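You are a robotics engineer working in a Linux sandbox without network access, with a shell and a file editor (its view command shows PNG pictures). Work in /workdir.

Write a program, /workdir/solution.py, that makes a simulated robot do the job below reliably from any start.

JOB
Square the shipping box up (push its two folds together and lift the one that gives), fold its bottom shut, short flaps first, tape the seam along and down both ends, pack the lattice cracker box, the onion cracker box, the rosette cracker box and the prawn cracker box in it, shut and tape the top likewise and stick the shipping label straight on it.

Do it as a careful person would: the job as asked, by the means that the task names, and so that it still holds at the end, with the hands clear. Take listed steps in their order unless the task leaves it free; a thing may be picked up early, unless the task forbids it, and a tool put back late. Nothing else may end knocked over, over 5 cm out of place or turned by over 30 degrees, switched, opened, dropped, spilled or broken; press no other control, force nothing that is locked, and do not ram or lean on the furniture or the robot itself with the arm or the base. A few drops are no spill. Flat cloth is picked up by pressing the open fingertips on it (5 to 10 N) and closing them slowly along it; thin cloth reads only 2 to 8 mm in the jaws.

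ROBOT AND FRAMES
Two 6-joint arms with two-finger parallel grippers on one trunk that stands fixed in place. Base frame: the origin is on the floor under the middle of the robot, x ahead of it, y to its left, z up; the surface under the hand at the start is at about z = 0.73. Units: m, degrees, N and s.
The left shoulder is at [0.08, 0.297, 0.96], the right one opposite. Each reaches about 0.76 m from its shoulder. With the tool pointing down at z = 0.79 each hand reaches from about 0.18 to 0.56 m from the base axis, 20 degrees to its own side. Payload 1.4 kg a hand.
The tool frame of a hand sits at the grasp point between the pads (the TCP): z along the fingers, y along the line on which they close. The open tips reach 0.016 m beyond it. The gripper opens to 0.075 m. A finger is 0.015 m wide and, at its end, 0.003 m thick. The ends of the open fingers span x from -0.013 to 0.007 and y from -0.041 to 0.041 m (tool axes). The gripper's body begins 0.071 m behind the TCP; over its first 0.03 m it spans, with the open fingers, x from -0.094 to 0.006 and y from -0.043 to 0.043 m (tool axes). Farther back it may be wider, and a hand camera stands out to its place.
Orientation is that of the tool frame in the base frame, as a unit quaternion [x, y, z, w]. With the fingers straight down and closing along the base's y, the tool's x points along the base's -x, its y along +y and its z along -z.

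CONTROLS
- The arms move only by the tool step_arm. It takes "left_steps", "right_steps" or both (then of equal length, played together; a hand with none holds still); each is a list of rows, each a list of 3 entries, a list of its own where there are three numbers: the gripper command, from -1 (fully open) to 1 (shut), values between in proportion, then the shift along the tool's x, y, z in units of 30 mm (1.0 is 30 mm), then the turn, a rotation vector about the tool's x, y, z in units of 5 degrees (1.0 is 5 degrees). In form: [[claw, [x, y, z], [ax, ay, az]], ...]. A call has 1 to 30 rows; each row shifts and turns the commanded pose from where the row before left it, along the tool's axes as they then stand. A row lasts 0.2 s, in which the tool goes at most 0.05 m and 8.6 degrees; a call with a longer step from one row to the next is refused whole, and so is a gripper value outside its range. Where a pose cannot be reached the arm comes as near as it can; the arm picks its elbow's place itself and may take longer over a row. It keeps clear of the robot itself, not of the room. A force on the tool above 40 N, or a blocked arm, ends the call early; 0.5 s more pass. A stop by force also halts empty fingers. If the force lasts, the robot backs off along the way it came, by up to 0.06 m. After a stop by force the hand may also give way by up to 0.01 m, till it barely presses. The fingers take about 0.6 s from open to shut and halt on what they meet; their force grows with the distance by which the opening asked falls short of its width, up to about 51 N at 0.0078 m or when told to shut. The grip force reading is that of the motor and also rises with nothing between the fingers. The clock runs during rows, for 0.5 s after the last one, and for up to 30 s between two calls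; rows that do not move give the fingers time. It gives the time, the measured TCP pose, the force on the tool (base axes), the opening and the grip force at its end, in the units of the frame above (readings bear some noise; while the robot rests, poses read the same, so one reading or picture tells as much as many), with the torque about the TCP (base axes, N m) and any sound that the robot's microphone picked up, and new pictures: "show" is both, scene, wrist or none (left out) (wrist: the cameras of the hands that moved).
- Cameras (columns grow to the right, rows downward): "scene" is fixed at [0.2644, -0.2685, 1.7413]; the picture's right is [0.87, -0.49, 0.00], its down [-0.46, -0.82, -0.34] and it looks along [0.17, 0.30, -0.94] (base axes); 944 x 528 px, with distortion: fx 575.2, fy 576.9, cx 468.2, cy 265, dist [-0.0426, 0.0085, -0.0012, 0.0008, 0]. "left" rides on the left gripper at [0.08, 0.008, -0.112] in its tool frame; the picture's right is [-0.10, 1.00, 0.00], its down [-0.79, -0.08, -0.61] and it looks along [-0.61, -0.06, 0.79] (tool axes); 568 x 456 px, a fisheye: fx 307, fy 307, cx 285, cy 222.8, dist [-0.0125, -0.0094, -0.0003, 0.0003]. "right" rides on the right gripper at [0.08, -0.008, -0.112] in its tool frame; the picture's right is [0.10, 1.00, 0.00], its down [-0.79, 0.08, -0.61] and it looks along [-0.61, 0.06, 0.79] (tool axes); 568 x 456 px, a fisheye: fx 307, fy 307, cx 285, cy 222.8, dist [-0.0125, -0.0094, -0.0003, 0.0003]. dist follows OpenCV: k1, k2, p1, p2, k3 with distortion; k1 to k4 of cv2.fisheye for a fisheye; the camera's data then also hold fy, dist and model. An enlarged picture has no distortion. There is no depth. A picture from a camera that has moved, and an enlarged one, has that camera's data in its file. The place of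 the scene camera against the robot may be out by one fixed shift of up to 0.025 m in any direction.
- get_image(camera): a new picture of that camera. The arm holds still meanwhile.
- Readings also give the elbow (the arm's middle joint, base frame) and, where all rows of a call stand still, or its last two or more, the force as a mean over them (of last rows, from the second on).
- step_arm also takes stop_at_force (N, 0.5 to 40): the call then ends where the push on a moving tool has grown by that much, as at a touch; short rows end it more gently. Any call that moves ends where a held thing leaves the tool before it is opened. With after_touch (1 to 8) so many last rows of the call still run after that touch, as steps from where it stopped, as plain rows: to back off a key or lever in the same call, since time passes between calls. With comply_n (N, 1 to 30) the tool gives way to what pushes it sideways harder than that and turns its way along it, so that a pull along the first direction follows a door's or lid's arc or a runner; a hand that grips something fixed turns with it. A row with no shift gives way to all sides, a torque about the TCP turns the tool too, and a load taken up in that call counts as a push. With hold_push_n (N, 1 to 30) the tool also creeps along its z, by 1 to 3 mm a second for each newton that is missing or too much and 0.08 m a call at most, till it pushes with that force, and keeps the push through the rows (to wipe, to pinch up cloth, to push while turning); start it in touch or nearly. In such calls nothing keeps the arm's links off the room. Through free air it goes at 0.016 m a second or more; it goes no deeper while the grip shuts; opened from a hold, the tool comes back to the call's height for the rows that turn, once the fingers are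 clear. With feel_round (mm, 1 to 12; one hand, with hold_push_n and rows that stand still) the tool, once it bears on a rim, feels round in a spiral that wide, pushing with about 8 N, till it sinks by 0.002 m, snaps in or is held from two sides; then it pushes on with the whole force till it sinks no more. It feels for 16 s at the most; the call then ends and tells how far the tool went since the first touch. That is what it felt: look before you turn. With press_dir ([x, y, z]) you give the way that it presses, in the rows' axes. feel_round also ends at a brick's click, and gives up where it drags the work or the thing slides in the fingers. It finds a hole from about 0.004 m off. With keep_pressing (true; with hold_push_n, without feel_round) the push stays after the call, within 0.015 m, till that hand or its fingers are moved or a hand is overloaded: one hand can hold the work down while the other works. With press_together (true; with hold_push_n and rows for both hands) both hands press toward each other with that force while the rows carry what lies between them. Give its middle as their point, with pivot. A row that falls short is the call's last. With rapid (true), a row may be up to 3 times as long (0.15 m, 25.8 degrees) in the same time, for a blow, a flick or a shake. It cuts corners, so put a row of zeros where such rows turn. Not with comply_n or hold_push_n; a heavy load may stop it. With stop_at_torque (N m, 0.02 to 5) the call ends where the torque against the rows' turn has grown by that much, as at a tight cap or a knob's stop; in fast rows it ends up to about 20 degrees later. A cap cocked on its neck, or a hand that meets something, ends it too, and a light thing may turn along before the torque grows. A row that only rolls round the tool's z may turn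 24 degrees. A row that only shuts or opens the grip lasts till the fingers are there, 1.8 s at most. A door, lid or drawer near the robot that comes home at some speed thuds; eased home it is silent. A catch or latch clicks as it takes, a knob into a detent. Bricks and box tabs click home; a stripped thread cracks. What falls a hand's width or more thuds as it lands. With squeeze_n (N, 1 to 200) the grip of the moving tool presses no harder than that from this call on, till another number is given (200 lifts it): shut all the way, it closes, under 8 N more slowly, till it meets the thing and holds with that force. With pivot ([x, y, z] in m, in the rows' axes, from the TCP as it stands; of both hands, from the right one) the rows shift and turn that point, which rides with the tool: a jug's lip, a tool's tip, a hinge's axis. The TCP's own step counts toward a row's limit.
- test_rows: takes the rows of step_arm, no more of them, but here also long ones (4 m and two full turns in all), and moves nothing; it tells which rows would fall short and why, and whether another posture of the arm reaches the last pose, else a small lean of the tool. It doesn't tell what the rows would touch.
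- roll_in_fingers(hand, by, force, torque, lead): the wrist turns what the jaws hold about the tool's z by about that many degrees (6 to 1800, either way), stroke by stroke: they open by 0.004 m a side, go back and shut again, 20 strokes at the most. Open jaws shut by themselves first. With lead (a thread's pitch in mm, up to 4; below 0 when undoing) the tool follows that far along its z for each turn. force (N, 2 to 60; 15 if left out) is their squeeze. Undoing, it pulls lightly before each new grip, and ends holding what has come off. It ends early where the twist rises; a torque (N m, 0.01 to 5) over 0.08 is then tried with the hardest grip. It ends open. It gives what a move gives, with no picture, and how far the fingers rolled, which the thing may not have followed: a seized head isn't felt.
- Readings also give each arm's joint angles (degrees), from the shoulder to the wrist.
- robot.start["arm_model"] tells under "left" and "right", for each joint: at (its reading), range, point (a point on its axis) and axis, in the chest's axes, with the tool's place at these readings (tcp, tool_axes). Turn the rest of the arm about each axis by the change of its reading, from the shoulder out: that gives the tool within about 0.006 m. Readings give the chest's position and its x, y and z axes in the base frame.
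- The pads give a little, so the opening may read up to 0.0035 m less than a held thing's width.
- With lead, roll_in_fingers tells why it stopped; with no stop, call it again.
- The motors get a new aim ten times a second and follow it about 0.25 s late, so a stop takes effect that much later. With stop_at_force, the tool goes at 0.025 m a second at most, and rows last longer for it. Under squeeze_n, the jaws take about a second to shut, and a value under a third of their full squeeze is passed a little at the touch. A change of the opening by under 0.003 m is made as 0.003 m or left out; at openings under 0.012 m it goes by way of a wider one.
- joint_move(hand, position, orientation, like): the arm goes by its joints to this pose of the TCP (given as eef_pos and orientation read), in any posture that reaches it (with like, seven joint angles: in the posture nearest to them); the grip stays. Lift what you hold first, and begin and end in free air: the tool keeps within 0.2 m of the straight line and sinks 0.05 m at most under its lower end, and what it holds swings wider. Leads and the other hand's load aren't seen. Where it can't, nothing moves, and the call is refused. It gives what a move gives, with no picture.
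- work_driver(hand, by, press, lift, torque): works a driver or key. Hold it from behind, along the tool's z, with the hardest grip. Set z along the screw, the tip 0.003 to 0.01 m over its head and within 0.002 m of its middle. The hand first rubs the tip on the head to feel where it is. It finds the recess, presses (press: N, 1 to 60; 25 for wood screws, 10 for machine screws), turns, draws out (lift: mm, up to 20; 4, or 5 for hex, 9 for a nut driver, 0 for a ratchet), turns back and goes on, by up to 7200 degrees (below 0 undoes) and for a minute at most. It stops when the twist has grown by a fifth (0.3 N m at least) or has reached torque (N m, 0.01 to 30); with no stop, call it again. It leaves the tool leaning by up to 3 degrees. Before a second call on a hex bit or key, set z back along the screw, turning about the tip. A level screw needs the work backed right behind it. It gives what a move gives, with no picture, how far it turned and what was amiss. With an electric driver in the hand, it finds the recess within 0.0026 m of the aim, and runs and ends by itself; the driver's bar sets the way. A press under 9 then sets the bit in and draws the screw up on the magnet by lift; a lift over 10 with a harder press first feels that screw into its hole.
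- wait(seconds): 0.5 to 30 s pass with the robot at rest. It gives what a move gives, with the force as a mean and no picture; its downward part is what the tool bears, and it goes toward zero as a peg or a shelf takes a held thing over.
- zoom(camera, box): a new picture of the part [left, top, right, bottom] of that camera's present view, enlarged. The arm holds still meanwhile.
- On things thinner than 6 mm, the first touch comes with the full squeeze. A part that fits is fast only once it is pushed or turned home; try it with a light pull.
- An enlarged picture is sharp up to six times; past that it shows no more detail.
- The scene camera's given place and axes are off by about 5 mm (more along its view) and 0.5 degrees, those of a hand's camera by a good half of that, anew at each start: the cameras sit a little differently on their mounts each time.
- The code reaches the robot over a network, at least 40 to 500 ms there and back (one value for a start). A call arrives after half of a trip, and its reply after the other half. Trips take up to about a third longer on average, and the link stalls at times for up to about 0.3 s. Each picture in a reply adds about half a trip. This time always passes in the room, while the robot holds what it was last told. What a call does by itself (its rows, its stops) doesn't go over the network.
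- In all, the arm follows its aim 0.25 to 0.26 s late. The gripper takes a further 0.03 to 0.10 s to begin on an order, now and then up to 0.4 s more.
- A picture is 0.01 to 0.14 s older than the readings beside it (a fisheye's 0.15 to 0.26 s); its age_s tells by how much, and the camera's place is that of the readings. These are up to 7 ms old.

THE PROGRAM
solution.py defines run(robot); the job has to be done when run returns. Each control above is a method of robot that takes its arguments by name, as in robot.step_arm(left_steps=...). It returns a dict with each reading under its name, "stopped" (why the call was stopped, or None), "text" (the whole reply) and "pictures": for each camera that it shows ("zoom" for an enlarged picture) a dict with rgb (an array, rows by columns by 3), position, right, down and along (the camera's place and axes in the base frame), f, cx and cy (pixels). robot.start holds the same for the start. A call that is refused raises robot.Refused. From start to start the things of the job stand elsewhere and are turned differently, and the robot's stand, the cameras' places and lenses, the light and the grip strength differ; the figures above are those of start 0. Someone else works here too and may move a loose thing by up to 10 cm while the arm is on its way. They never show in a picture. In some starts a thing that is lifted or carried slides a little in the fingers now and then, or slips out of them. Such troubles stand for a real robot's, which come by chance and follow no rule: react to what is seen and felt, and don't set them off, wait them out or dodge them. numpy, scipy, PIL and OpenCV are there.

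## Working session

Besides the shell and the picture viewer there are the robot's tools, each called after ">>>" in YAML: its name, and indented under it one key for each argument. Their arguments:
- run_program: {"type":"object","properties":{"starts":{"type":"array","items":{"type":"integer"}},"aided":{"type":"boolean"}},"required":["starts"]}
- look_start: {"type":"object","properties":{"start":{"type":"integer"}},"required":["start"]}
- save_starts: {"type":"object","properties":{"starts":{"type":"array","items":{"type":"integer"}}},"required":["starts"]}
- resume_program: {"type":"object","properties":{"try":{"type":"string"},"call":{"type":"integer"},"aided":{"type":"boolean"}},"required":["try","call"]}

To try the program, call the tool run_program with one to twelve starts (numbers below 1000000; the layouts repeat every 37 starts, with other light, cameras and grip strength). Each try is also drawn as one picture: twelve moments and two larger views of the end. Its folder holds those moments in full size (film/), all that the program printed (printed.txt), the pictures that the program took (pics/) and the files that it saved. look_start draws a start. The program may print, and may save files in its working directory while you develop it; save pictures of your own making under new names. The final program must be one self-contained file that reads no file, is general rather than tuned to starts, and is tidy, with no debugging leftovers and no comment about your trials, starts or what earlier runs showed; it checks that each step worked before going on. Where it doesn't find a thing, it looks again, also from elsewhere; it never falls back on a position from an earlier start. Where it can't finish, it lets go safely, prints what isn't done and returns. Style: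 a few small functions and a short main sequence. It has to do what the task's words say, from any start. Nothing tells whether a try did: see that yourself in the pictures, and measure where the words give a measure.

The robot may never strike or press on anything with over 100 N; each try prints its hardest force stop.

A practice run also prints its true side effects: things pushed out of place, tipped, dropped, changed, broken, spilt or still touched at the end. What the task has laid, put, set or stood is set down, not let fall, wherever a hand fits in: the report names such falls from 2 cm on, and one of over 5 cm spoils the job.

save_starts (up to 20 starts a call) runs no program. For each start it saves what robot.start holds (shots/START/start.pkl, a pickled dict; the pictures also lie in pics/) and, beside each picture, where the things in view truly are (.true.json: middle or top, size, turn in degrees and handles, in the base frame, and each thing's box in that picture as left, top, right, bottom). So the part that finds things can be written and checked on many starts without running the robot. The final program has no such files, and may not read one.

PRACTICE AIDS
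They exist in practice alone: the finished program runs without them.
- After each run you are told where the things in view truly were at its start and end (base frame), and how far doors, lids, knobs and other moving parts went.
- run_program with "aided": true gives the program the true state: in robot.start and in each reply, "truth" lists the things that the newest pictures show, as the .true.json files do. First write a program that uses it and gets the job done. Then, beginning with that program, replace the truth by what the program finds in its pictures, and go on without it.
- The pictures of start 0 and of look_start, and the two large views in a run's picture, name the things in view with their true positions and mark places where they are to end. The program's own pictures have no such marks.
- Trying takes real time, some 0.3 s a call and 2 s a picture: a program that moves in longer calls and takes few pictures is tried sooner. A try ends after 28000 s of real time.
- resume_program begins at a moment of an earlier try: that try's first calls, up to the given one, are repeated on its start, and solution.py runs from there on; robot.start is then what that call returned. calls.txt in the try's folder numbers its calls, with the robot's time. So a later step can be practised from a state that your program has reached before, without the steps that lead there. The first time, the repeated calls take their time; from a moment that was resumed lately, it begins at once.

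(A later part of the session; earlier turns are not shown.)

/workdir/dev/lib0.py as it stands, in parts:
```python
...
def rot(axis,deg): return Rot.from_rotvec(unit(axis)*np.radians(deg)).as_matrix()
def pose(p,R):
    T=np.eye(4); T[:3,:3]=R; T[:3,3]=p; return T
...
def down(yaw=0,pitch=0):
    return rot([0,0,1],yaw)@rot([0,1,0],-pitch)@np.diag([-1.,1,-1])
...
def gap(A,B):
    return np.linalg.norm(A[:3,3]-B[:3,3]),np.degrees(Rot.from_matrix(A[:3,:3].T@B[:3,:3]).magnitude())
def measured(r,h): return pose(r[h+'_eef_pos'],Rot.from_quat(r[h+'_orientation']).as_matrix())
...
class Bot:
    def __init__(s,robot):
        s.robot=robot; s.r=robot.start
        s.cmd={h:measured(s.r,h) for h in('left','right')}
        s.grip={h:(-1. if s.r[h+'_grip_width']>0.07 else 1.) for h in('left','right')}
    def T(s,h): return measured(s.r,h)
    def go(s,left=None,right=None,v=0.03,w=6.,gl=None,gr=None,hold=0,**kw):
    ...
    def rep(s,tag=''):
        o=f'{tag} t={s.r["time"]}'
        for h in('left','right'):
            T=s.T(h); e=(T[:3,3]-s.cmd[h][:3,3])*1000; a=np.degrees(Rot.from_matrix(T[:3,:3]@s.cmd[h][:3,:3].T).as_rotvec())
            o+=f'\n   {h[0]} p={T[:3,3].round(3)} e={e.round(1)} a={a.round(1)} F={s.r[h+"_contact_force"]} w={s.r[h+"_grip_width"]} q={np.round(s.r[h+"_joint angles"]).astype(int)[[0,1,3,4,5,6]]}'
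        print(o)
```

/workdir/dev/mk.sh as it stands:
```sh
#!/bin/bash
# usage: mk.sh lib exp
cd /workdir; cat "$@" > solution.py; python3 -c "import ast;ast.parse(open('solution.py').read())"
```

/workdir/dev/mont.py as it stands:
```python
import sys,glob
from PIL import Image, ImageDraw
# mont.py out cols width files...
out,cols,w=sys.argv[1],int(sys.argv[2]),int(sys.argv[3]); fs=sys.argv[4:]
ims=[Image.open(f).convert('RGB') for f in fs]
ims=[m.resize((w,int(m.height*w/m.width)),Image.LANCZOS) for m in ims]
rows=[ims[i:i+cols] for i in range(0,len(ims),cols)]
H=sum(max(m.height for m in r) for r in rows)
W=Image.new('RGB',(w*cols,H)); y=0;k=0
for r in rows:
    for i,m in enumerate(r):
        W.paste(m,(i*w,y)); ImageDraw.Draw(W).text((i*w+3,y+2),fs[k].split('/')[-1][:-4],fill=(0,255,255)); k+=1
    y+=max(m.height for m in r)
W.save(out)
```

View /workdir/pics/a.png

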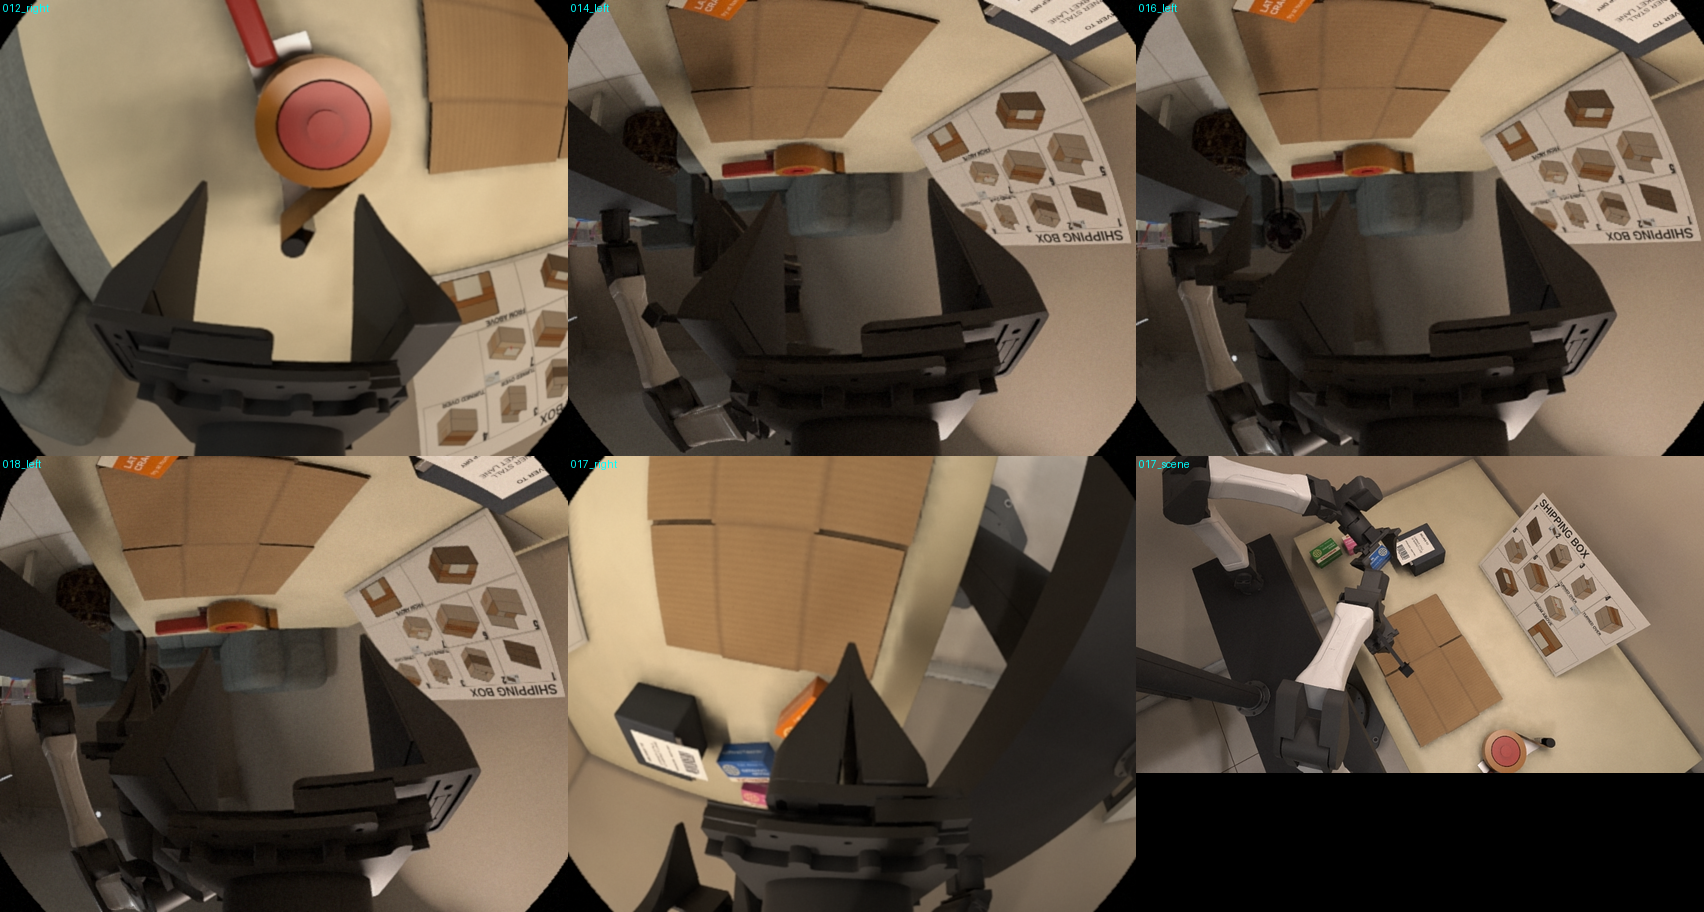

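```bash
cd /workdir; cat > dev/kin.py <<'EOF'
LIM=np.array([[-148,148],[-88,118],[2,175],[-88,88],[2,178],[-118,118]],float)
SIDE={'left':1.,'right':-1.}
def fk(h,q,links=False):
    s=SIDE[h]; q=np.asarray(q,float)
    R=rot([0,0,1],-s*q[0]); p=np.array([0.06,0.3*s,0.96])+R@[0.02,0,0]; pts=[p]
    R=R@rot([0,1,0],q[1]); p=p+R@[0,0,0.264]; pts.append(p)
    R=R@rot([0,1,0],q[2]); p=p+R@[-0.06,0,0.245]; pts.append(p)
    R=R@rot([0,1,0],q[3]); p=p+R@[0,0,0.074]; pts.append(p)
    R=R@rot([1,0,0],-s*(q[4]-90))@rot([0,0,1],-s*q[5]); p=p+R@[0.044,0,0.1665]
    return (pose(p,R),pts) if links else pose(p,R)
def ik(h,T):
    s=SIDE[h]; R=T[:3,:3]; W=T[:3,3]-R@[0.044,0,0.1665]-[0.06,0.3*s,0.96]
    az=np.degrees(np.arctan2(W[1],W[0])); A=rot([0,0,1],az); M=A.T@R
    ph=np.arctan2(M[0,2],M[2,2]); ph=ph+2*np.pi*(ph<-np.pi/4)
    yaw=np.degrees(np.arcsin(np.clip(-M[1,2],-1,1)))
    N=(rot([0,1,0],np.degrees(ph))@rot([1,0,0],yaw)).T@M
    roll=np.degrees(np.arctan2(N[1,0],N[0,0]))
    r=np.hypot(W[0],W[1])-0.02-0.074*np.sin(ph); z=W[2]-0.074*np.cos(ph)
    a,b=0.264,np.hypot(0.06,0.245); c=(r*r+z*z-a*a-b*b)/(2*a*b)
    e=np.arccos(np.clip(c,-1,1)); q2=np.degrees(np.arctan2(r,z)-np.arctan2(b*np.sin(e),a+b*np.cos(e)))
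    q3=np.degrees(e+np.arctan2(0.06,0.245))
    q=np.array([-s*az,q2,q3,np.degrees(ph)-q2-q3,90-s*yaw,-s*roll])
    m=min((q-LIM[:,0]).min(),(LIM[:,1]-q).min(),np.degrees(e)-15 if c<1 else -15-100*(c-1))
    return q,m
def joints(r,h): return np.array(r[h+'_joint angles'])[[0,1,3,4,5,6]]
EOF
cat > /tmp/t.py <<'EOF'
exec(open('dev/lib0.py').read()); exec(open('dev/kin.py').read())
for s in [0,6,21]:
    d=pickle.load(open(f'shots/{s}/start.pkl','rb'))
    for h in SIDE:
        q=joints(d,h); print(gap(fk(h,q),measured(d,h)),q,ik(h,measured(d,h)))
r={'left_eef_pos': [0.4011, 0.1395, 0.9245],'left_orientation': [0.519, 0.743, -0.238, 0.349],'right_eef_pos': [0.3099, -0.068, 0.8982],'right_orientation': [0.742, -0.67, 0.024, -0.01]}
print(ik('left',measured(r,'left')),[12.6, 4.1, 0.0, 122.1, 20.5, 50.3, -44.9])
print(ik('right',measured(r,'right')),[49.6, 22.5, 0.0, 96.5, 59.9, 92.8, -46.3])
print(gap(fk('left',[12.6, 4.1, 122.1, 20.5, 50.3, -44.9]),measured(r,'left')),gap(fk('right',[49.6, 22.5, 96.5, 59.9, 92.8, -46.3]),measured(r,'right')))
for z in [0.75,0.8,0.85,0.9,0.95,1.0,1.05]:
    print(z,[ (p,[round(x,2) for x in np.arange(0.1,0.9,0.01) if ik('right',pose([x,-0.3,z],down(0,p)))[1]>2][::-1][0:1]) for p in (-15,0,15,30,45,60,90)])
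EOF
python3 /tmp/t.py | sed 's/np.float64//g'
```

```text
((9.935287407757935e-05), (0.10382260015145488)) [ 9.9  5.5 88.  86.4 90.3  9.8] (array([ 9.9274,  5.436 , 88.0578, 86.3394, 90.378 ,  9.8123]), (1.6605898822828635))
((0.0003770616224360692), (0.0898147835524686)) [47.8 24.3 82.7 72.9 89.7 47.5] (array([47.804 , 24.2704, 82.6624, 72.8904, 89.6837, 47.4608]), (15.109581450905168))
((0.00014441621502797112), (0.06331840902265438)) [46.9 22.5 85.  72.1 90.3 46.6] (array([46.873 , 22.5369, 84.9504, 72.1149, 90.255 , 46.5284]), (15.885078798050529))
((0.000385196772922765), (0.07817575880443386)) [ 0.2 12.1 91.  76.6 89.6 -0.4] (array([ 0.1751, 12.0568, 90.959 , 76.6413, 89.541 , -0.3964]), (11.35867212669254))
((0.00043415402992162905), (0.16614007392520824)) [-24.2   6.2 106.5  67.2  90.7 -23.9] (array([-24.1174,   6.2341, 106.471 ,  67.3293,  90.7679, -23.8879]), (20.670709828443364))
((8.058224738250377e-05), (0.040361151090418004)) [14.3 10.6 88.5 80.7 89.6 14.1] (array([14.2924, 10.5841, 88.4981, 80.6944, 89.5837, 14.0641]), (7.305592815592007))
(array([ 12.5344,   4.169 , 121.988 ,  20.6599,  50.2066, -45.026 ]), (48.20657762140334)) [12.6, 4.1, 0.0, 122.1, 20.5, 50.3, -44.9]
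(array([ 49.5831,  22.5523,  96.4539,  59.9274,  92.7823, -46.2809]), (28.072582811400366)) [49.6, 22.5, 0.0, 96.5, 59.9, 92.8, -46.3]
((0.0002550140118036183), (0.07995355667938055)) ((0.00013340979100110047), (0.05155945346869889))
0.75 [(-15, [(0.48)]), (0, [(0.54)]), (15, [(0.6)]), (30, [(0.67)]), (45, [(0.72)]), (60, [(0.77)]), (90, [(0.8)])]
0.8 [(-15, [(0.47)]), (0, [(0.54)]), (15, [(0.6)]), (30, [(0.66)]), (45, [(0.72)]), (60, [(0.77)]), (90, [(0.81)])]
0.85 [(-15, [(0.45)]), (0, [(0.52)]), (15, [(0.59)]), (30, [(0.65)]), (45, [(0.72)]), (60, [(0.77)]), (90, [(0.82)])]
0.9 [(-15, [(0.41)]), (0, [(0.5)]), (15, [(0.57)]), (30, [(0.64)]), (45, [(0.7)]), (60, [(0.76)]), (90, [(0.83)])]
0.95 [(-15, [(0.34)]), (0, [(0.47)]), (15, [(0.55)]), (30, [(0.62)]), (45, [(0.69)]), (60, [(0.75)]), (90, [(0.82)])]
1.0 [(-15, []), (0, [(0.39)]), (15, [(0.52)]), (30, [(0.59)]), (45, [(0.66)]), (60, [(0.73)]), (90, [(0.82)])]
1.05 [(-15, []), (0, []), (15, [(0.46)]), (30, [(0.55)]), (45, [(0.63)]), (60, [(0.71)]), (90, [(0.81)])]
```

```bash
cd /workdir; cat >> dev/lib0.py <<'EOF'
import builtins
_log=open('log.txt','w') if __name__!='__main__' or True else None
def print(*a,**k):
    builtins.print(*a,**k,file=_log); _log.flush()
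def camR(p): 
    u,_,v=np.linalg.svd(np.array([p['right'],p['down'],p['along']],float).T); return u@v
def project(p,P,R=None,t=None):
    R=camR(p) if R is None else R; t=np.array(p['position']) if t is None else t
    q=(np.atleast_2d(P)-t)@R
    f=p['f']; fy=p.get('fy',f); m=p.get('model')
    if m=='fisheye':
        r=np.hypot(q[:,0],q[:,1])+1e-12; th=np.arctan2(r,q[:,2]); k=p['dist']
        d=th*(1+k[0]*th**2+k[1]*th**4+k[2]*th**6+k[3]*th**8)
        x,y=q[:,0]/r*d,q[:,1]/r*d
    else:
        x,y=q[:,0]/q[:,2],q[:,1]/q[:,2]
        if m=='radial':
            k1,k2,p1,p2,k3=p['dist']; r2=x*x+y*y; s=1+k1*r2+k2*r2**2+k3*r2**3
            x,y=x*s+2*p1*x*y+p2*(r2+2*x*x), y*s+p1*(r2+2*y*y)+2*p2*x*y
    return np.c_[p['cx']+f*x,p['cy']+fy*y]
def zoomat(b,P,rad,cam='scene'):
    p=b.sc if cam=='scene' else b.robot.get_image(camera=cam)['pictures'][cam]
    H,W=p['rgb'].shape[:2]
    u,v=project(p,P)[0]; k=rad*p['f']/np.linalg.norm(np.array(P)-p['position'])
    hh=min(k,H/2); ww=min(hh*W/H,W/2); u=np.clip(u,ww,W-ww); v=np.clip(v,hh,H-hh)
    r=b.robot.zoom(camera=cam,box=[int(u-ww),int(v-hh),int(u+ww),int(v+hh)])
    return r
EOF
sed -i "s/s.robot=robot; s.r=robot.start/s.robot=robot; s.r=robot.start; s.sc=robot.get_image(camera='scene')['pictures']['scene']/" dev/lib0.py
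cat > dev/e2.py <<'EOF'
def run(robot):
    b=Bot(robot)
    c=b.sc['position']; P=np.array([0.5,-0.2,1.15])
    b.go(left=pose([0.3,0.35,1.0],down(0,10)))
    # horizontal gripper, seen from above
    for roll,g in[(0,-1),(0,1),(90,1),(-90,-1)]:
        R=down(0,90)@rot([0,0,1],roll)
        T=pose([0.62,-0.25,1.15],R)
        print(ik('right',T))
        b.go(right=T,gr=g,hold=3); b.rep()
        zoomat(b,T[:3,3]-[0.08,0,0],0.11)
    # gun close-ups
    b.go(right=pose([0.4,-0.3,0.95],down(0,20)),gr=-1)
    for p,R in[([0.56,-0.43,0.86],down(-10,25)),([0.54,-0.36,0.80],down(-50,55)),([0.56,-0.50,0.81],down(10,40)),([0.44,-0.33,0.81],down(-40,60)),([0.30,-0.40,0.83],down(-30,30))]:
        T=pose(p,R); print(ik('right',T))
        U=b.cmd['right'].copy(); U[2,3]=0.9; V=T.copy(); V[2,3]=0.9
        b.go(right=[U,V,T],hold=2,show='wrist'); b.rep()
        zoomat(b,[0.54,-0.42,0.76],0.06,'right')
EOF
dev/mk.sh dev/lib0.py dev/kin.py dev/e2.py
```

```text
(no output)
```

>>> run_program:
  starts: [0]
  aided: true

```text
start 0: the program ran to its end; ended at 28 s after 27 calls; force stops 0; side effects: none; picture: runs/005_start0/film.png
truly, at the start (base frame, m): shipping box middle [0.4, -0.038, 0.732], turned -90.0 degrees; lattice cracker box middle [0.329, 0.128, 0.749], turned 60.0 degrees; shipping box inside top [0.355, -0.038, 0.813], turned -90.0 degrees; onion cracker box middle [0.285, 0.36, 0.749], turned -170.0 degrees; rosette cracker box middle [0.394, 0.35, 0.749], turned -1.0 degrees; prawn cracker box middle [0.42, 0.261, 0.749], turned 22.0 degrees; shipping label middle [0.525, 0.212, 0.805], turned -90.0 degrees; shipping box left bottom flap middle [0.313, -0.008, 0.738], turned to 0.0 degrees (shut 90.0, open 0.0); shipping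 box front bottom flap middle [0.309, -0.038, 0.732], turned to 0.0 degrees (shut 90.0, open 0.0); shipping box left wall middle [0.4, -0.008, 0.738], turned to 2.0 degrees (shut 90.0, open 0.0); shipping box back bottom flap middle [0.309, -0.198, 0.741], turned to 0.0 degrees (shut 90.0, open 0.0); shipping box left top flap middle [0.487, -0.008, 0.738], turned to 0.0 degrees (shut 90.0, open 0.0); shipping box back wall middle [0.4, -0.198, 0.741], turned to 178.0 degrees (shut 90.0, open 0.0); shipping box front top flap middle [0.491, -0.038, 0.732], turned to 0.0 degrees (shut 90.0, open 0.0); shipping box back top flap middle [0.491, -0.198, 0.741], turned to 0.0 degrees (shut 90.0, open 0.0); label feeder middle [0.551, 0.212, 0.767], turned -90.0 degrees
truly, at the end (base frame, m): shipping box middle [0.4, -0.038, 0.732], turned -90.0 degrees; lattice cracker box middle [0.329, 0.128, 0.749], turned 60.0 degrees; shipping box inside top [0.355, -0.038, 0.813], turned -90.0 degrees; onion cracker box middle [0.285, 0.36, 0.749], turned -170.0 degrees; rosette cracker box middle [0.394, 0.35, 0.749], turned -1.0 degrees; prawn cracker box middle [0.42, 0.261, 0.749], turned 22.0 degrees; shipping label middle [0.525, 0.212, 0.805], turned -90.0 degrees; red tape gun middle [0.419, -0.434, 0.759], turned 10.0 degrees; shipping box back top flap middle [0.491, -0.198, 0.741], turned to 0.0 degrees (shut 90.0, open 0.0); label feeder middle [0.551, 0.212, 0.767], turned -90.0 degrees; leaflet middle [0.799, -0.118, 0.863], turned -90.0 degrees; shipping box back wall middle [0.4, -0.198, 0.741], turned to 178.0 degrees (shut 90.0, open 0.0); shipping box left bottom flap middle [0.313, -0.008, 0.738], turned to 0.0 degrees (shut 90.0, open 0.0)
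truly, parts that move: shipping box left bottom flap turns from 90 (shut) to 0 (open) degrees: 0 at the start, 0 to 0 on the way, 0 at the end; shipping box front bottom flap turns from 90 (shut) to 0 (open) degrees: 0 at the start, 0 to 0 on the way, 0 at the end; shipping box left wall turns from 90 (shut) to 0 (open) degrees: 2 at the start, 2 to 2 on the way, 2 at the end; shipping box back bottom flap turns from 90 (shut) to 0 (open) degrees: 0 at the start, 0 to 0 on the way, 0 at the end; shipping box left top flap turns from 90 (shut) to 0 (open) degrees: 0 at the start, 0 to 0 on the way, 0 at the end; shipping box back wall turns from 90 (shut) to 0 (open) degrees: 178 at the start, 178 to 178 on the way, 178 at the end; shipping box front top flap turns from 90 (shut) to 0 (open) degrees: 0 at the start, 0 to 0 on the way, 0 at the end; shipping box back top flap turns from 90 (shut) to 0 (open) degrees: 0 at the start, 0 to 0 on the way, 0 at the end
```

```bash
cd /workdir; d=$(ls -d runs/* | tail -1); echo $d; ls $d; grep -v '^   l' $d/log.txt; python3 dev/mont.py pics/a.png 2 900 $(ls $d/pics/*zoom.png | head -4);  python3 dev/mont.py pics/b.png 3 568 $(ls $d/pics/*zoom.png | tail -5) $(ls $d/pics/*right.png | tail -n +2 | sed -n '3p;7p;9p')
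```

```text
runs/005_start0
calls.txt
film
film.png
log.txt
pics
printed.txt
solution.py
(array([  7.2415,  11.2836,  98.1417, -19.4253,  97.2415,   0.    ]), np.float64(68.57467444033635))
 t=6.2
   r p=[ 0.617 -0.25   1.149] e=[-3.4 -0.1 -0.8] a=[ 0.3  1.1 -0.3] F=[-2.3, 0.4, -0.7] w=0.075 q=[  7  11  98 -17  98   0]
(array([  7.2415,  11.2836,  98.1417, -19.4253,  97.2415,   0.    ]), np.float64(68.57467444033635))
 t=8.4
   r p=[ 0.617 -0.25   1.152] e=[-2.6  0.1  2. ] a=[ 0.2  0.6 -0.2] F=[-0.8, 0.1, -0.2] w=0.0 q=[  7  11  98 -18  97   0]
(array([  0.8736,  12.3812, 106.9862, -29.3673,  90.8736,  90.    ]), np.float64(28.000000000000014))
 t=12.9
   r p=[ 0.618 -0.249  1.156] e=[-1.7  0.9  6.5] a=[-0.5 -0.2 -0.2] F=[-0.2, 0.3, 0.3] w=0.0 q=[  1  12 106 -28  91  90]
(array([ 13.4351,  14.6904, 104.0904, -28.7809, 103.4351, -90.    ]), np.float64(28.000000000000014))
 t=16.4
   r p=[ 0.62  -0.251  1.157] e=[-0.4 -0.9  6.6] a=[-152.7   -0.4   -0.4] F=[-0.4, 0.3, 1.1] w=0.0749 q=[  1  13 109 -33  91 117]
(array([-14.8607,  45.2972,  69.6881,  40.0936,  87.9478,  -4.4072]), np.float64(40.92736329523598))
 t=19.0
   r p=[ 0.675 -0.25   1.12 ] e=[114.8 180.  260. ] a=[ 97.1 -47.7 -58.8] F=[-2.5, 0.6, -0.2] w=0.0749 q=[  1  27  99 -36  92 118]
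(array([  3.5222,  38.3494, 110.6452,  -9.3275, 131.1985,  37.8033]), np.float64(46.801513832951))
 t=20.9
   r p=[ 0.641 -0.265  1.118] e=[100.9  95.3 317.5] a=[ 90.5 -65.3  -4.5] F=[1.2, 0.4, -1.0] w=0.0749 q=[  0  20 108 -38  90 118]
(array([-26.44  ,  46.5298,  84.2178,  15.2314,  67.5546, -29.4926]), np.float64(55.45706453553173))
 t=24.2
   r p=[ 0.626 -0.35   1.033] e=[ 65.8 150.  222.6] a=[104.8 -42.3 -35.5] F=[-1.3, 0.7, 1.6] w=0.0749 q=[-12  43 114 -87  79 103]
(array([  9.6203,  22.096 , 144.3039, -34.6932, 131.2778,  30.4521]), np.float64(30.696134787057645))
 t=25.8
   r p=[ 0.625 -0.355  1.032] e=[184.9 -24.7 222.5] a=[ 82.4 -69.1  16.6] F=[-0.1, 0.5, 0.4] w=0.0749 q=[-13  43 114 -87  79 103]
(array([-21.0765,  -7.709 , 151.1752,   6.8349,  94.4482,   7.7436]), np.float64(23.824774219476467))
 t=27.3
   r p=[ 0.622 -0.364  1.031] e=[322.4  35.5 201.4] a=[ 77.5 -79.5 -18.6] F=[-0.6, 1.1, 1.3] w=0.0749 q=[-14  43 115 -87  78 103]
```

View /workdir/pics/a.png

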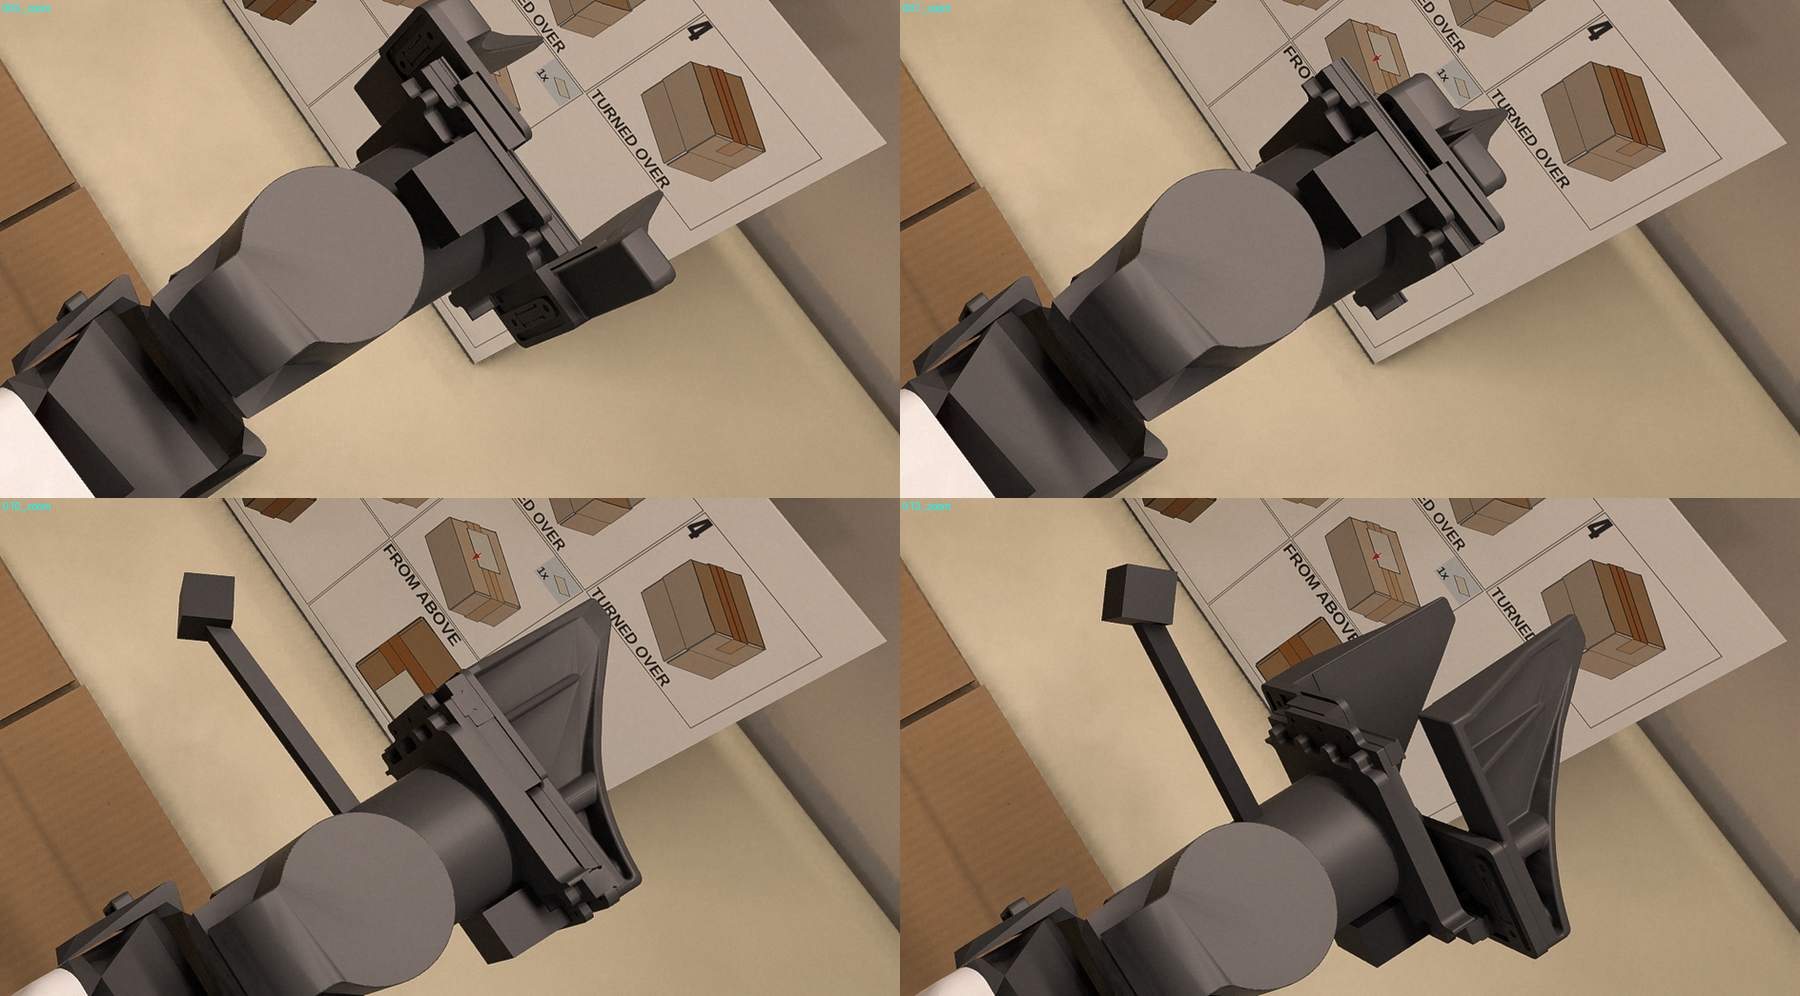

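View /workdir/pics/b.png

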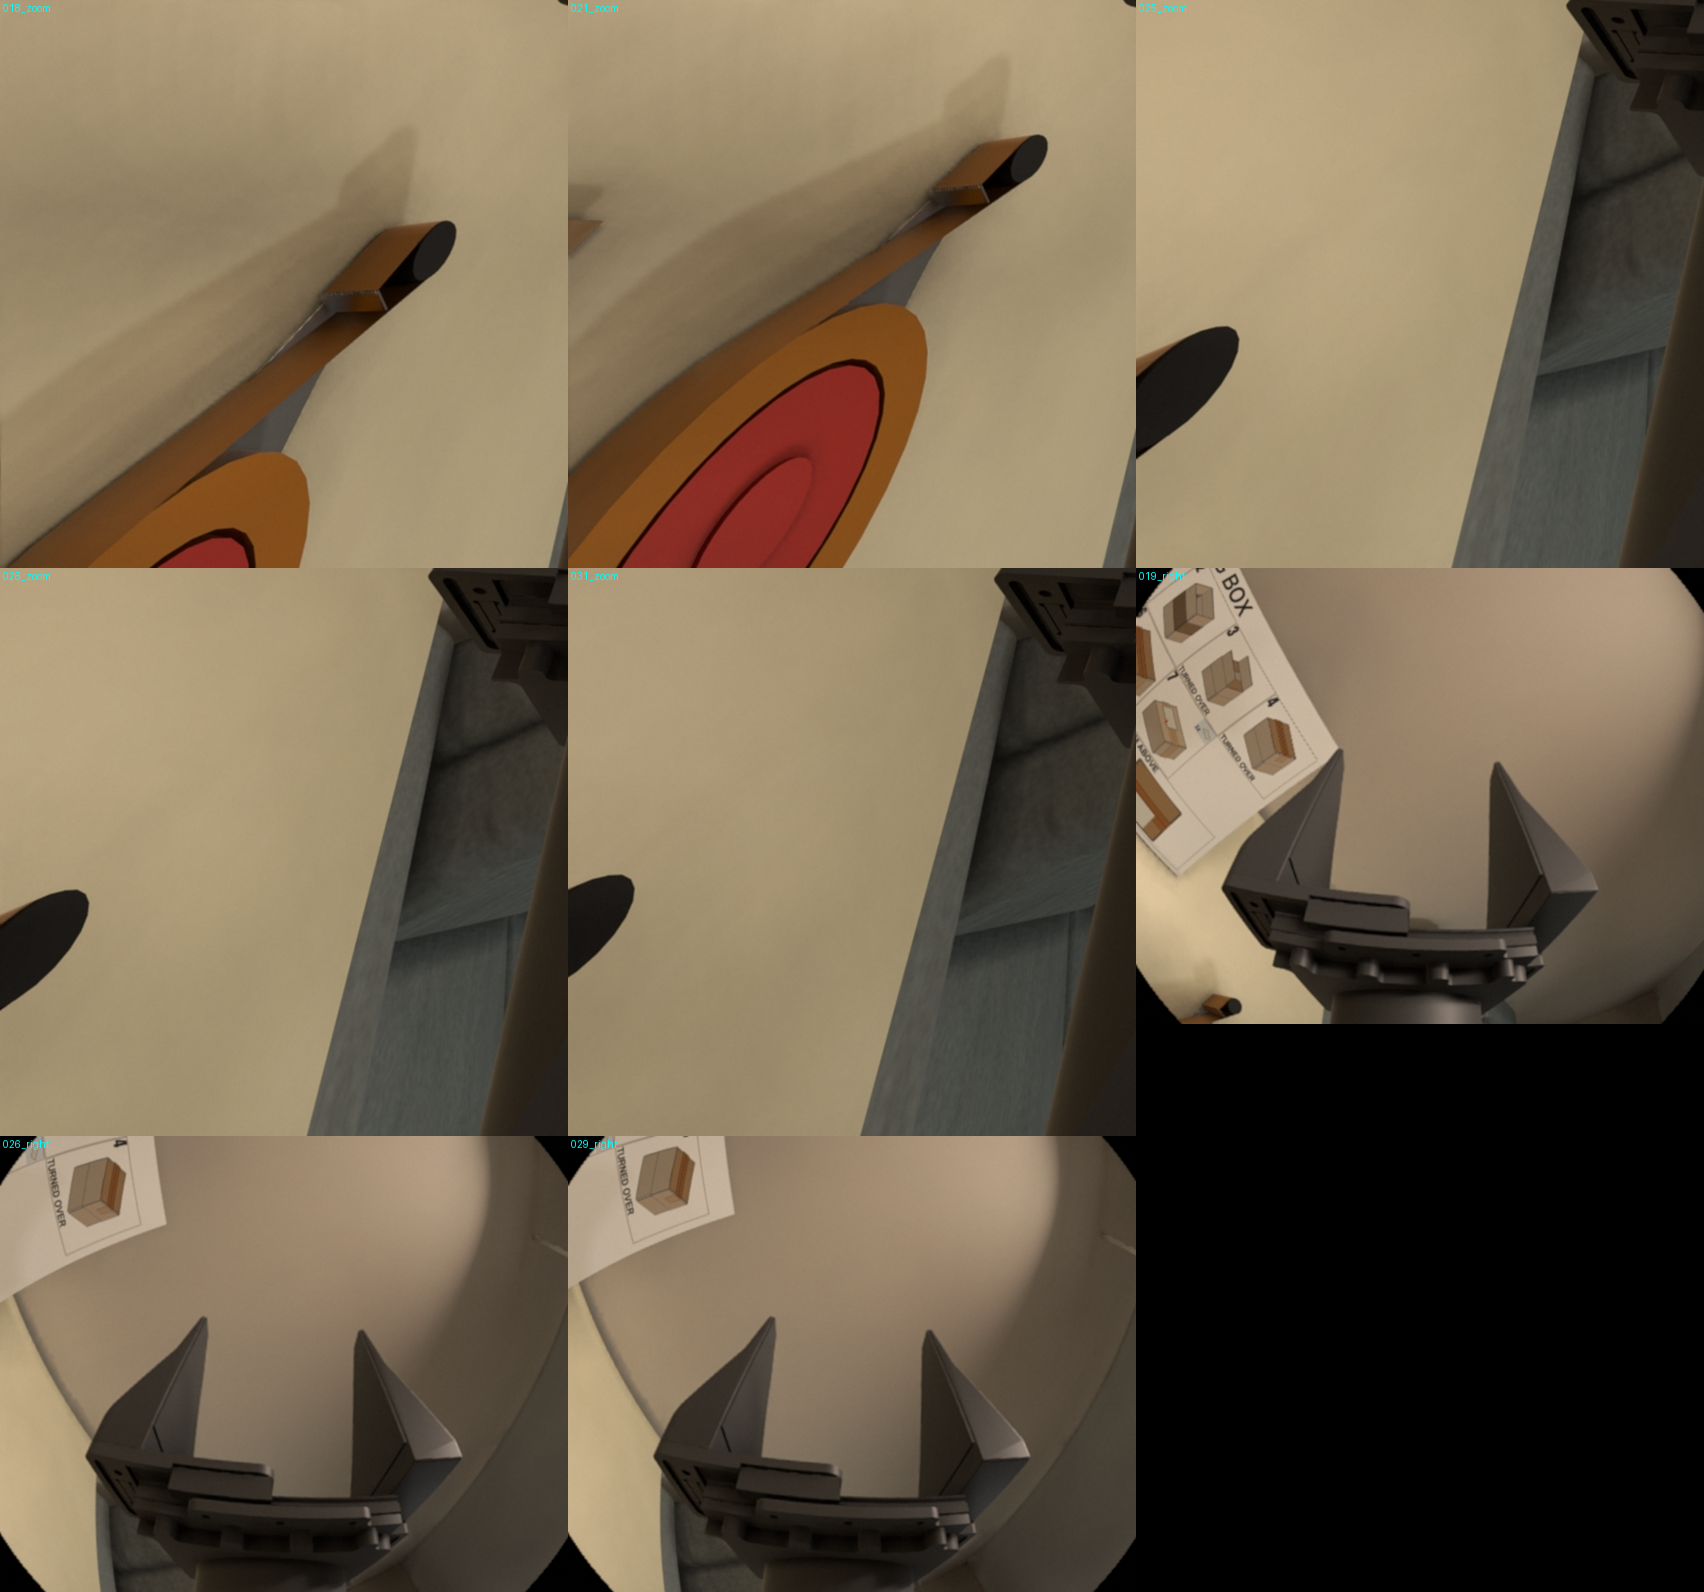

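```bash
cd /workdir; cat >> dev/kin.py <<'EOF'
def jpath(h,A,B,n=8):
    qa,qb=ik(h,A)[0],ik(h,B)[0]
    return [fk(h,qa+(qb-qa)*(k+1)/n) for k in range(n-1)]+[B]
def jgo(b,left=None,right=None,**kw):
    a={}
    for h,T in(('left',left),('right',right)):
        if T is not None:
            q,m=ik(h,T)
            if m<0: print('UNREACHABLE',h,q.round(),m)
            a[h]=jpath(h,b.cmd[h],T)
    return b.go(**a,**kw)
def up(T,dz): return pose(T[:3,3]+[0,0,dz],T[:3,:3])
def sh(T,d): return pose(T[:3,3]+d,T[:3,:3])
def tip(p,R,o=(-0.003,0,0.016)): return pose(np.array(p)-R@o,R)
def boxstate(r):
    o=[]
    for t in r.get('truth',[]):
        if t['name']=='shipping box': o.append(f"box {t['centre']} yaw {t['yaw']} tilt {t['tilt']}")
        elif 'now' in t: o.append(f"{''.join(w[0] for w in t['name'].split()[2:])}={t['now']}")
    return ' '.join(sorted(o))
EOF
cat > dev/e3.py <<'EOF'
def run(robot):
    b=Bot(robot)
    jgo(b,right=pose([0.4,-0.3,0.95],down(0,20)))
    for p,R in[([0.56,-0.43,0.84],down(-10,25)),([0.60,-0.33,0.80],down(-10,35)),([0.60,-0.50,0.80],down(-20,40)),([0.48,-0.33,0.81],down(0,30)),([0.36,-0.43,0.83],down(-20,10))]:
        T=pose(p,R)
        U=b.cmd['right'].copy(); U[2,3]=0.9; V=T.copy(); V[2,3]=0.9
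        b.go(right=[U,V,T],hold=2); b.rep()
        zoomat(b,[0.54,-0.42,0.76] if p[0]>0.4 else [0.36,-0.45,0.76],0.06,'right')
    b.go(right=up(b.cmd['right'],0.1))
    RL=down(-90,25); RR=down(90,25)
    L=tip([0.41,0.085,0.728],RL); R=tip([0.40,-0.322,0.728],RR)
    jgo(b,left=up(L,0.08),right=up(R,0.08),gl=1,gr=1); b.rep('above')
    b.go(left=L,right=R,v=0.015,show='both'); b.rep('down'); print(boxstate(b.r))
    b.go(left=sh(L,[0,-0.022,0]),right=sh(R,[0,0.024,0.0]),v=0.005,show='both'); b.rep('push'); print(boxstate(b.r))
    for a in[10,20,40,60,75,90]:
        t=np.radians(a)
        b.go(right=tip([0.40,-0.148-0.16*np.cos(t)+0.01,0.728+0.16*np.sin(t)],RR),v=0.01,show='scene'); b.rep(a); print(boxstate(b.r))
    b.go(right=sh(b.cmd['right'],[0,-0.1,0.0]),v=0.01,show='scene'); b.rep('rel'); print(boxstate(b.r))
    robot.wait(seconds=5); print(boxstate(robot.get_image(camera='scene')))
EOF
dev/mk.sh dev/lib0.py dev/kin.py dev/e3.py
```

```text
(no output)
```

>>> run_program:
  starts: [0]
  aided: true

```text
start 0: the program ran to its end; ended at 55 s after 30 calls; force stops 0; side effects: order carton left is still touched; picture: runs/006_start0/film.png
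truly, at the start (base frame, m): shipping box middle [0.4, -0.038, 0.732], turned -90.0 degrees; lattice cracker box middle [0.329, 0.128, 0.749], turned 60.0 degrees; shipping box inside top [0.355, -0.038, 0.813], turned -90.0 degrees; onion cracker box middle [0.285, 0.36, 0.749], turned -170.0 degrees; rosette cracker box middle [0.394, 0.35, 0.749], turned -1.0 degrees; prawn cracker box middle [0.42, 0.261, 0.749], turned 22.0 degrees; shipping label middle [0.525, 0.212, 0.805], turned -90.0 degrees; shipping box left bottom flap middle [0.313, -0.008, 0.738], turned to 0.0 degrees (shut 90.0, open 0.0); shipping box front bottom flap middle [0.309, -0.038, 0.732], turned to 0.0 degrees (shut 90.0, open 0.0); shipping box left wall middle [0.4, -0.008, 0.738], turned to 2.0 degrees (shut 90.0, open 0.0); shipping box back bottom flap middle [0.309, -0.198, 0.741], turned to 0.0 degrees (shut 90.0, open 0.0); shipping box left top flap middle [0.487, -0.008, 0.738], turned to 0.0 degrees (shut 90.0, open 0.0); shipping box back wall middle [0.4, -0.198, 0.741], turned to 178.0 degrees (shut 90.0, open 0.0); shipping box front top flap middle [0.491, -0.038, 0.732], turned to 0.0 degrees (shut 90.0, open 0.0); shipping box back top flap middle [0.491, -0.198, 0.741], turned to 0.0 degrees (shut 90.0, open 0.0); label feeder middle [0.551, 0.212, 0.767], turned -90.0 degrees
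truly, at the end (base frame, m): shipping box middle [0.401, -0.044, 0.732], turned -92.0 degrees; lattice cracker box middle [0.329, 0.128, 0.749], turned 60.0 degrees; shipping box inside top [0.356, -0.043, 0.813], turned -92.0 degrees; onion cracker box middle [0.285, 0.36, 0.749], turned -170.0 degrees; rosette cracker box middle [0.394, 0.35, 0.749], turned -1.0 degrees; shipping label middle [0.525, 0.212, 0.805], turned -90.0 degrees; shipping box left wall middle [0.402, -0.014, 0.738], turned to 2.0 degrees (shut 90.0, open 0.0); shipping box left top flap middle [0.489, -0.016, 0.738], turned to 0.0 degrees (shut 90.0, open 0.0); shipping box left bottom flap middle [0.314, -0.011, 0.738], turned to 0.0 degrees (shut 90.0, open 0.0); shipping box front top flap middle [0.492, -0.046, 0.732], turned to 0.0 degrees (shut 90.0, open 0.0); shipping box front bottom flap middle [0.309, -0.041, 0.732], turned to 0.1 degrees (shut 90.0, open 0.0); shipping box back wall middle [0.397, -0.204, 0.741], turned to 178.0 degrees (shut 90.0, open 0.0); shipping box right wall middle [0.396, -0.234, 0.735], turned to 2.0 degrees (shut 90.0, open 0.0); shipping box right top flap middle [0.483, -0.236, 0.735], turned to -0.0 degrees (shut 90.0, open 0.0); shipping box back top flap middle [0.488, -0.206, 0.741], turned to 0.1 degrees (shut 90.0, open 0.0); shipping box right bottom flap middle [0.308, -0.231, 0.735], turned to 0.0 degrees (shut 90.0, open 0.0)
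truly, parts that move: shipping box left bottom flap turns from 90 (shut) to 0 (open) degrees: 0 at the start, 0 to 0 on the way, 0 at the end; shipping box front bottom flap turns from 90 (shut) to 0 (open) degrees: 0 at the start, 0 to 0.1 on the way, 0.1 at the end; shipping box left wall turns from 90 (shut) to 0 (open) degrees: 2 at the start, 2 to 2 on the way, 2 at the end; shipping box back bottom flap turns from 90 (shut) to 0 (open) degrees: 0 at the start, 0 to 0 on the way, 0 at the end; shipping box left top flap turns from 90 (shut) to 0 (open) degrees: 0 at the start, 0 to 0 on the way, 0 at the end; shipping box back wall turns from 90 (shut) to 0 (open) degrees: 178 at the start, 178 to 178 on the way, 178 at the end; shipping box front top flap turns from 90 (shut) to 0 (open) degrees: 0 at the start, 0 to 0 on the way, 0 at the end; shipping box back top flap turns from 90 (shut) to 0 (open) degrees: 0 at the start, 0 to 0.1 on the way, 0.1 at the end
```

```bash
cd /workdir; d=$(ls -d runs/* | tail -1); echo $d; tail -n +16 $d/log.txt; python3 dev/mont.py pics/a.png 3 500 $(ls $d/pics/*zoom.png | head -6);  python3 dev/mont.py pics/b.png 3 600 $(ls $d/pics/*scene.png | tail -10 | head -9)
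```

```text
runs/006_start0
above t=31.5
   l p=[0.412 0.095 0.827] e=[1.9 0.1 6.2] a=[ 0.1 -0.8  0.6] F=[0.3, 0.4, 0.4] w=0.0 q=[ 27  30 102  35  68 -60]
   r p=[ 0.401 -0.335  0.825] e=[ 1.3 -3.5  4.2] a=[-0.4 -0.6 -0.6] F=[0.4, -0.7, 0.4] w=0.0 q=[ -11   26  109   50   66 -101]
down t=33.4
   l p=[0.414 0.094 0.746] e=[3.7 0.  5.1] a=[ 0.2 -0.7  0.4] F=[0.1, 0.1, 1.2] w=0.0 q=[ 27  41 106  21  68 -61]
   r p=[ 0.403 -0.335  0.745] e=[ 3.1 -3.6  4.1] a=[-0.5 -0.7 -0.7] F=[0.0, -0.4, 0.6] w=0.0 q=[ -11   37  113   34   66 -101]
box [0.4, -0.038, 0.732] yaw -90.0 tilt 0 btf=0.0 bw=178.0 ftf=0.0 lbf=0.0 ltf=0.0 lw=2.0 rbf=-0.0 rw=2.0
push t=35.4
   l p=[0.412 0.086 0.746] e=[ 1.6 14.   4.4] a=[ 2.1 -0.2  1.2] F=[-2.7, 4.8, 6.6] w=0.0 q=[ 28  42 104  22  70 -58]
   r p=[ 0.404 -0.327  0.745] e=[  3.5 -19.4   3.5] a=[-3.3 -0.5 -1.4] F=[0.9, -4.8, 1.8] w=0.0 q=[ -8  36 115  31  68 -97]
box [0.4, -0.038, 0.732] yaw -90.0 tilt 0 btf=0.0 bw=178.0 ftf=0.0 lbf=0.0 ltf=0.0 lw=2.0 rbf=-0.0 rw=2.0
10 t=36.9
   l p=[0.41  0.08  0.746] e=[0.5 7.1 4.3] a=[ 1.1 -0.3  0.3] F=[-3.0, 1.0, 2.5] w=0.0 q=[ 29  42 104  22  70 -58]
   r p=[ 0.398 -0.308  0.763] e=[-1.5 -2.6 -5.8] a=[-0.9  0.3 -0. ] F=[1.8, -0.8, -0.9] w=0.0 q=[ -6  33 115  35  66 -96]
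bbf=0.0 box [0.401, -0.042, 0.732] yaw -91.0 tilt 0 btf=0.1 bw=178.0 ftf=0.0 lbf=0.0 ltf=0.0 lw=2.0 rbf=0.0 rw=2.0
20 t=38.5
   l p=[0.41  0.079 0.746] e=[0.5 6.7 4.3] a=[ 1.1 -0.3  0.3] F=[-2.5, 2.6, 1.8] w=0.0 q=[ 29  42 104  22  70 -58]
   r p=[ 0.396 -0.301  0.789] e=[-4.2 -3.6 -6.6] a=[-0.8  0.7  0.1] F=[0.5, 0.3, -1.2] w=0.0 q=[ -5  29 114  40  66 -96]
bbf=0.0 box [0.401, -0.042, 0.732] yaw -91.0 tilt 0 btf=0.1 bw=178.0 ftf=0.0 lbf=0.0 ltf=0.0 lw=2.0 rbf=0.0 rw=2.0
40 t=40.5
   l p=[0.411 0.079 0.746] e=[0.9 6.5 4.6] a=[ 1.  -0.4  0.3] F=[-1.7, 2.2, 1.5] w=0.0 q=[ 29  42 104  22  69 -58]
   r p=[ 0.397 -0.273  0.838] e=[-3.4 -2.7 -5.7] a=[-0.7  0.7 -0. ] F=[0.1, 0.2, -0.8] w=0.0 q=[  0  22 111  48  66 -90]
bbf=0.0 box [0.401, -0.042, 0.732] yaw -91.0 tilt 0 btf=0.1 bw=178.0 fbf=0.1 ftf=0.0 lbf=0.0 ltf=0.0 lw=2.0 rbf=0.0 rw=2.0
60 t=42.4
   l p=[0.411 0.079 0.746] e=[1.  6.2 4.6] a=[ 1.  -0.4  0.3] F=[-2.5, 1.5, 1.5] w=0.0 q=[ 29  42 104  21  69 -58]
   r p=[ 0.397 -0.23   0.873] e=[-2.8 -2.1 -7. ] a=[-0.5  0.7 -0. ] F=[-0.1, -0.9, 0.1] w=0.0 q=[  7  19 107  52  66 -82]
bbf=0.0 box [0.401, -0.043, 0.732] yaw -91.0 tilt 0 btf=0.1 bw=178.0 fbf=0.1 ftf=0.0 lbf=0.0 ltf=0.0 lw=2.0 rbf=0.0 rw=2.0
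75 t=44.2
   l p=[0.411 0.078 0.746] e=[1.1 6.  4.6] a=[ 0.9 -0.5  0.4] F=[-2.3, 2.4, 1.8] w=0.0 q=[ 29  42 104  21  69 -58]
   r p=[ 0.4   -0.19   0.889] e=[-0.4 -1.4 -6.4] a=[ 0.   0.7 -0. ] F=[-1.0, -0.3, -0.8] w=0.0 q=[ 13  18 103  53  66 -76]
bbf=0.0 box [0.401, -0.043, 0.732] yaw -91.0 tilt 0 btf=0.1 bw=178.0 fbf=0.1 ftf=0.0 lbf=0.0 ltf=0.0 lw=2.0 rbf=0.0 rw=2.0
90 t=46.0
   l p=[0.411 0.078 0.746] e=[1.2 5.7 4.5] a=[ 0.9 -0.5  0.4] F=[-1.4, 2.5, 1.5] w=0.0 q=[ 29  42 104  21  69 -58]
   r p=[ 0.397 -0.149  0.901] e=[-2.7 -1.3 -0. ] a=[0.2 0.2 0.1] F=[-1.9, -0.3, 0.0] w=0.0 q=[ 20  19 100  52  66 -69]
bbf=0.0 box [0.401, -0.043, 0.732] yaw -91.0 tilt 0 btf=0.1 bw=178.0 fbf=0.1 ftf=0.0 lbf=0.0 ltf=0.0 lw=2.0 rw=2.0
rel t=48.8
   l p=[0.411 0.078 0.746] e=[1.2 5.3 4.5] a=[ 0.9 -0.5  0.4] F=[-2.7, 1.5, 0.9] w=0.0 q=[ 29  42 104  21  69 -58]
   r p=[ 0.401 -0.248  0.897] e=[ 1.4 -0.9 -4.1] a=[-0.6 -0.  -0.2] F=[1.8, 1.1, -0.3] w=0.0 q=[  4  17 103  58  66 -86]
bbf=0.0 box [0.401, -0.043, 0.732] yaw -91.0 tilt 0 btf=0.1 bw=178.0 fbf=0.1 ftf=0.0 lbf=0.0 ltf=0.0 lw=2.0 rbf=0.0 rw=2.0
bbf=0.0 box [0.401, -0.044, 0.732] yaw -92.0 tilt 0 btf=0.1 bw=178.0 fbf=0.1 ftf=0.0 lbf=0.0 ltf=0.0 lw=2.0 rbf=0.0 rw=2.0
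```

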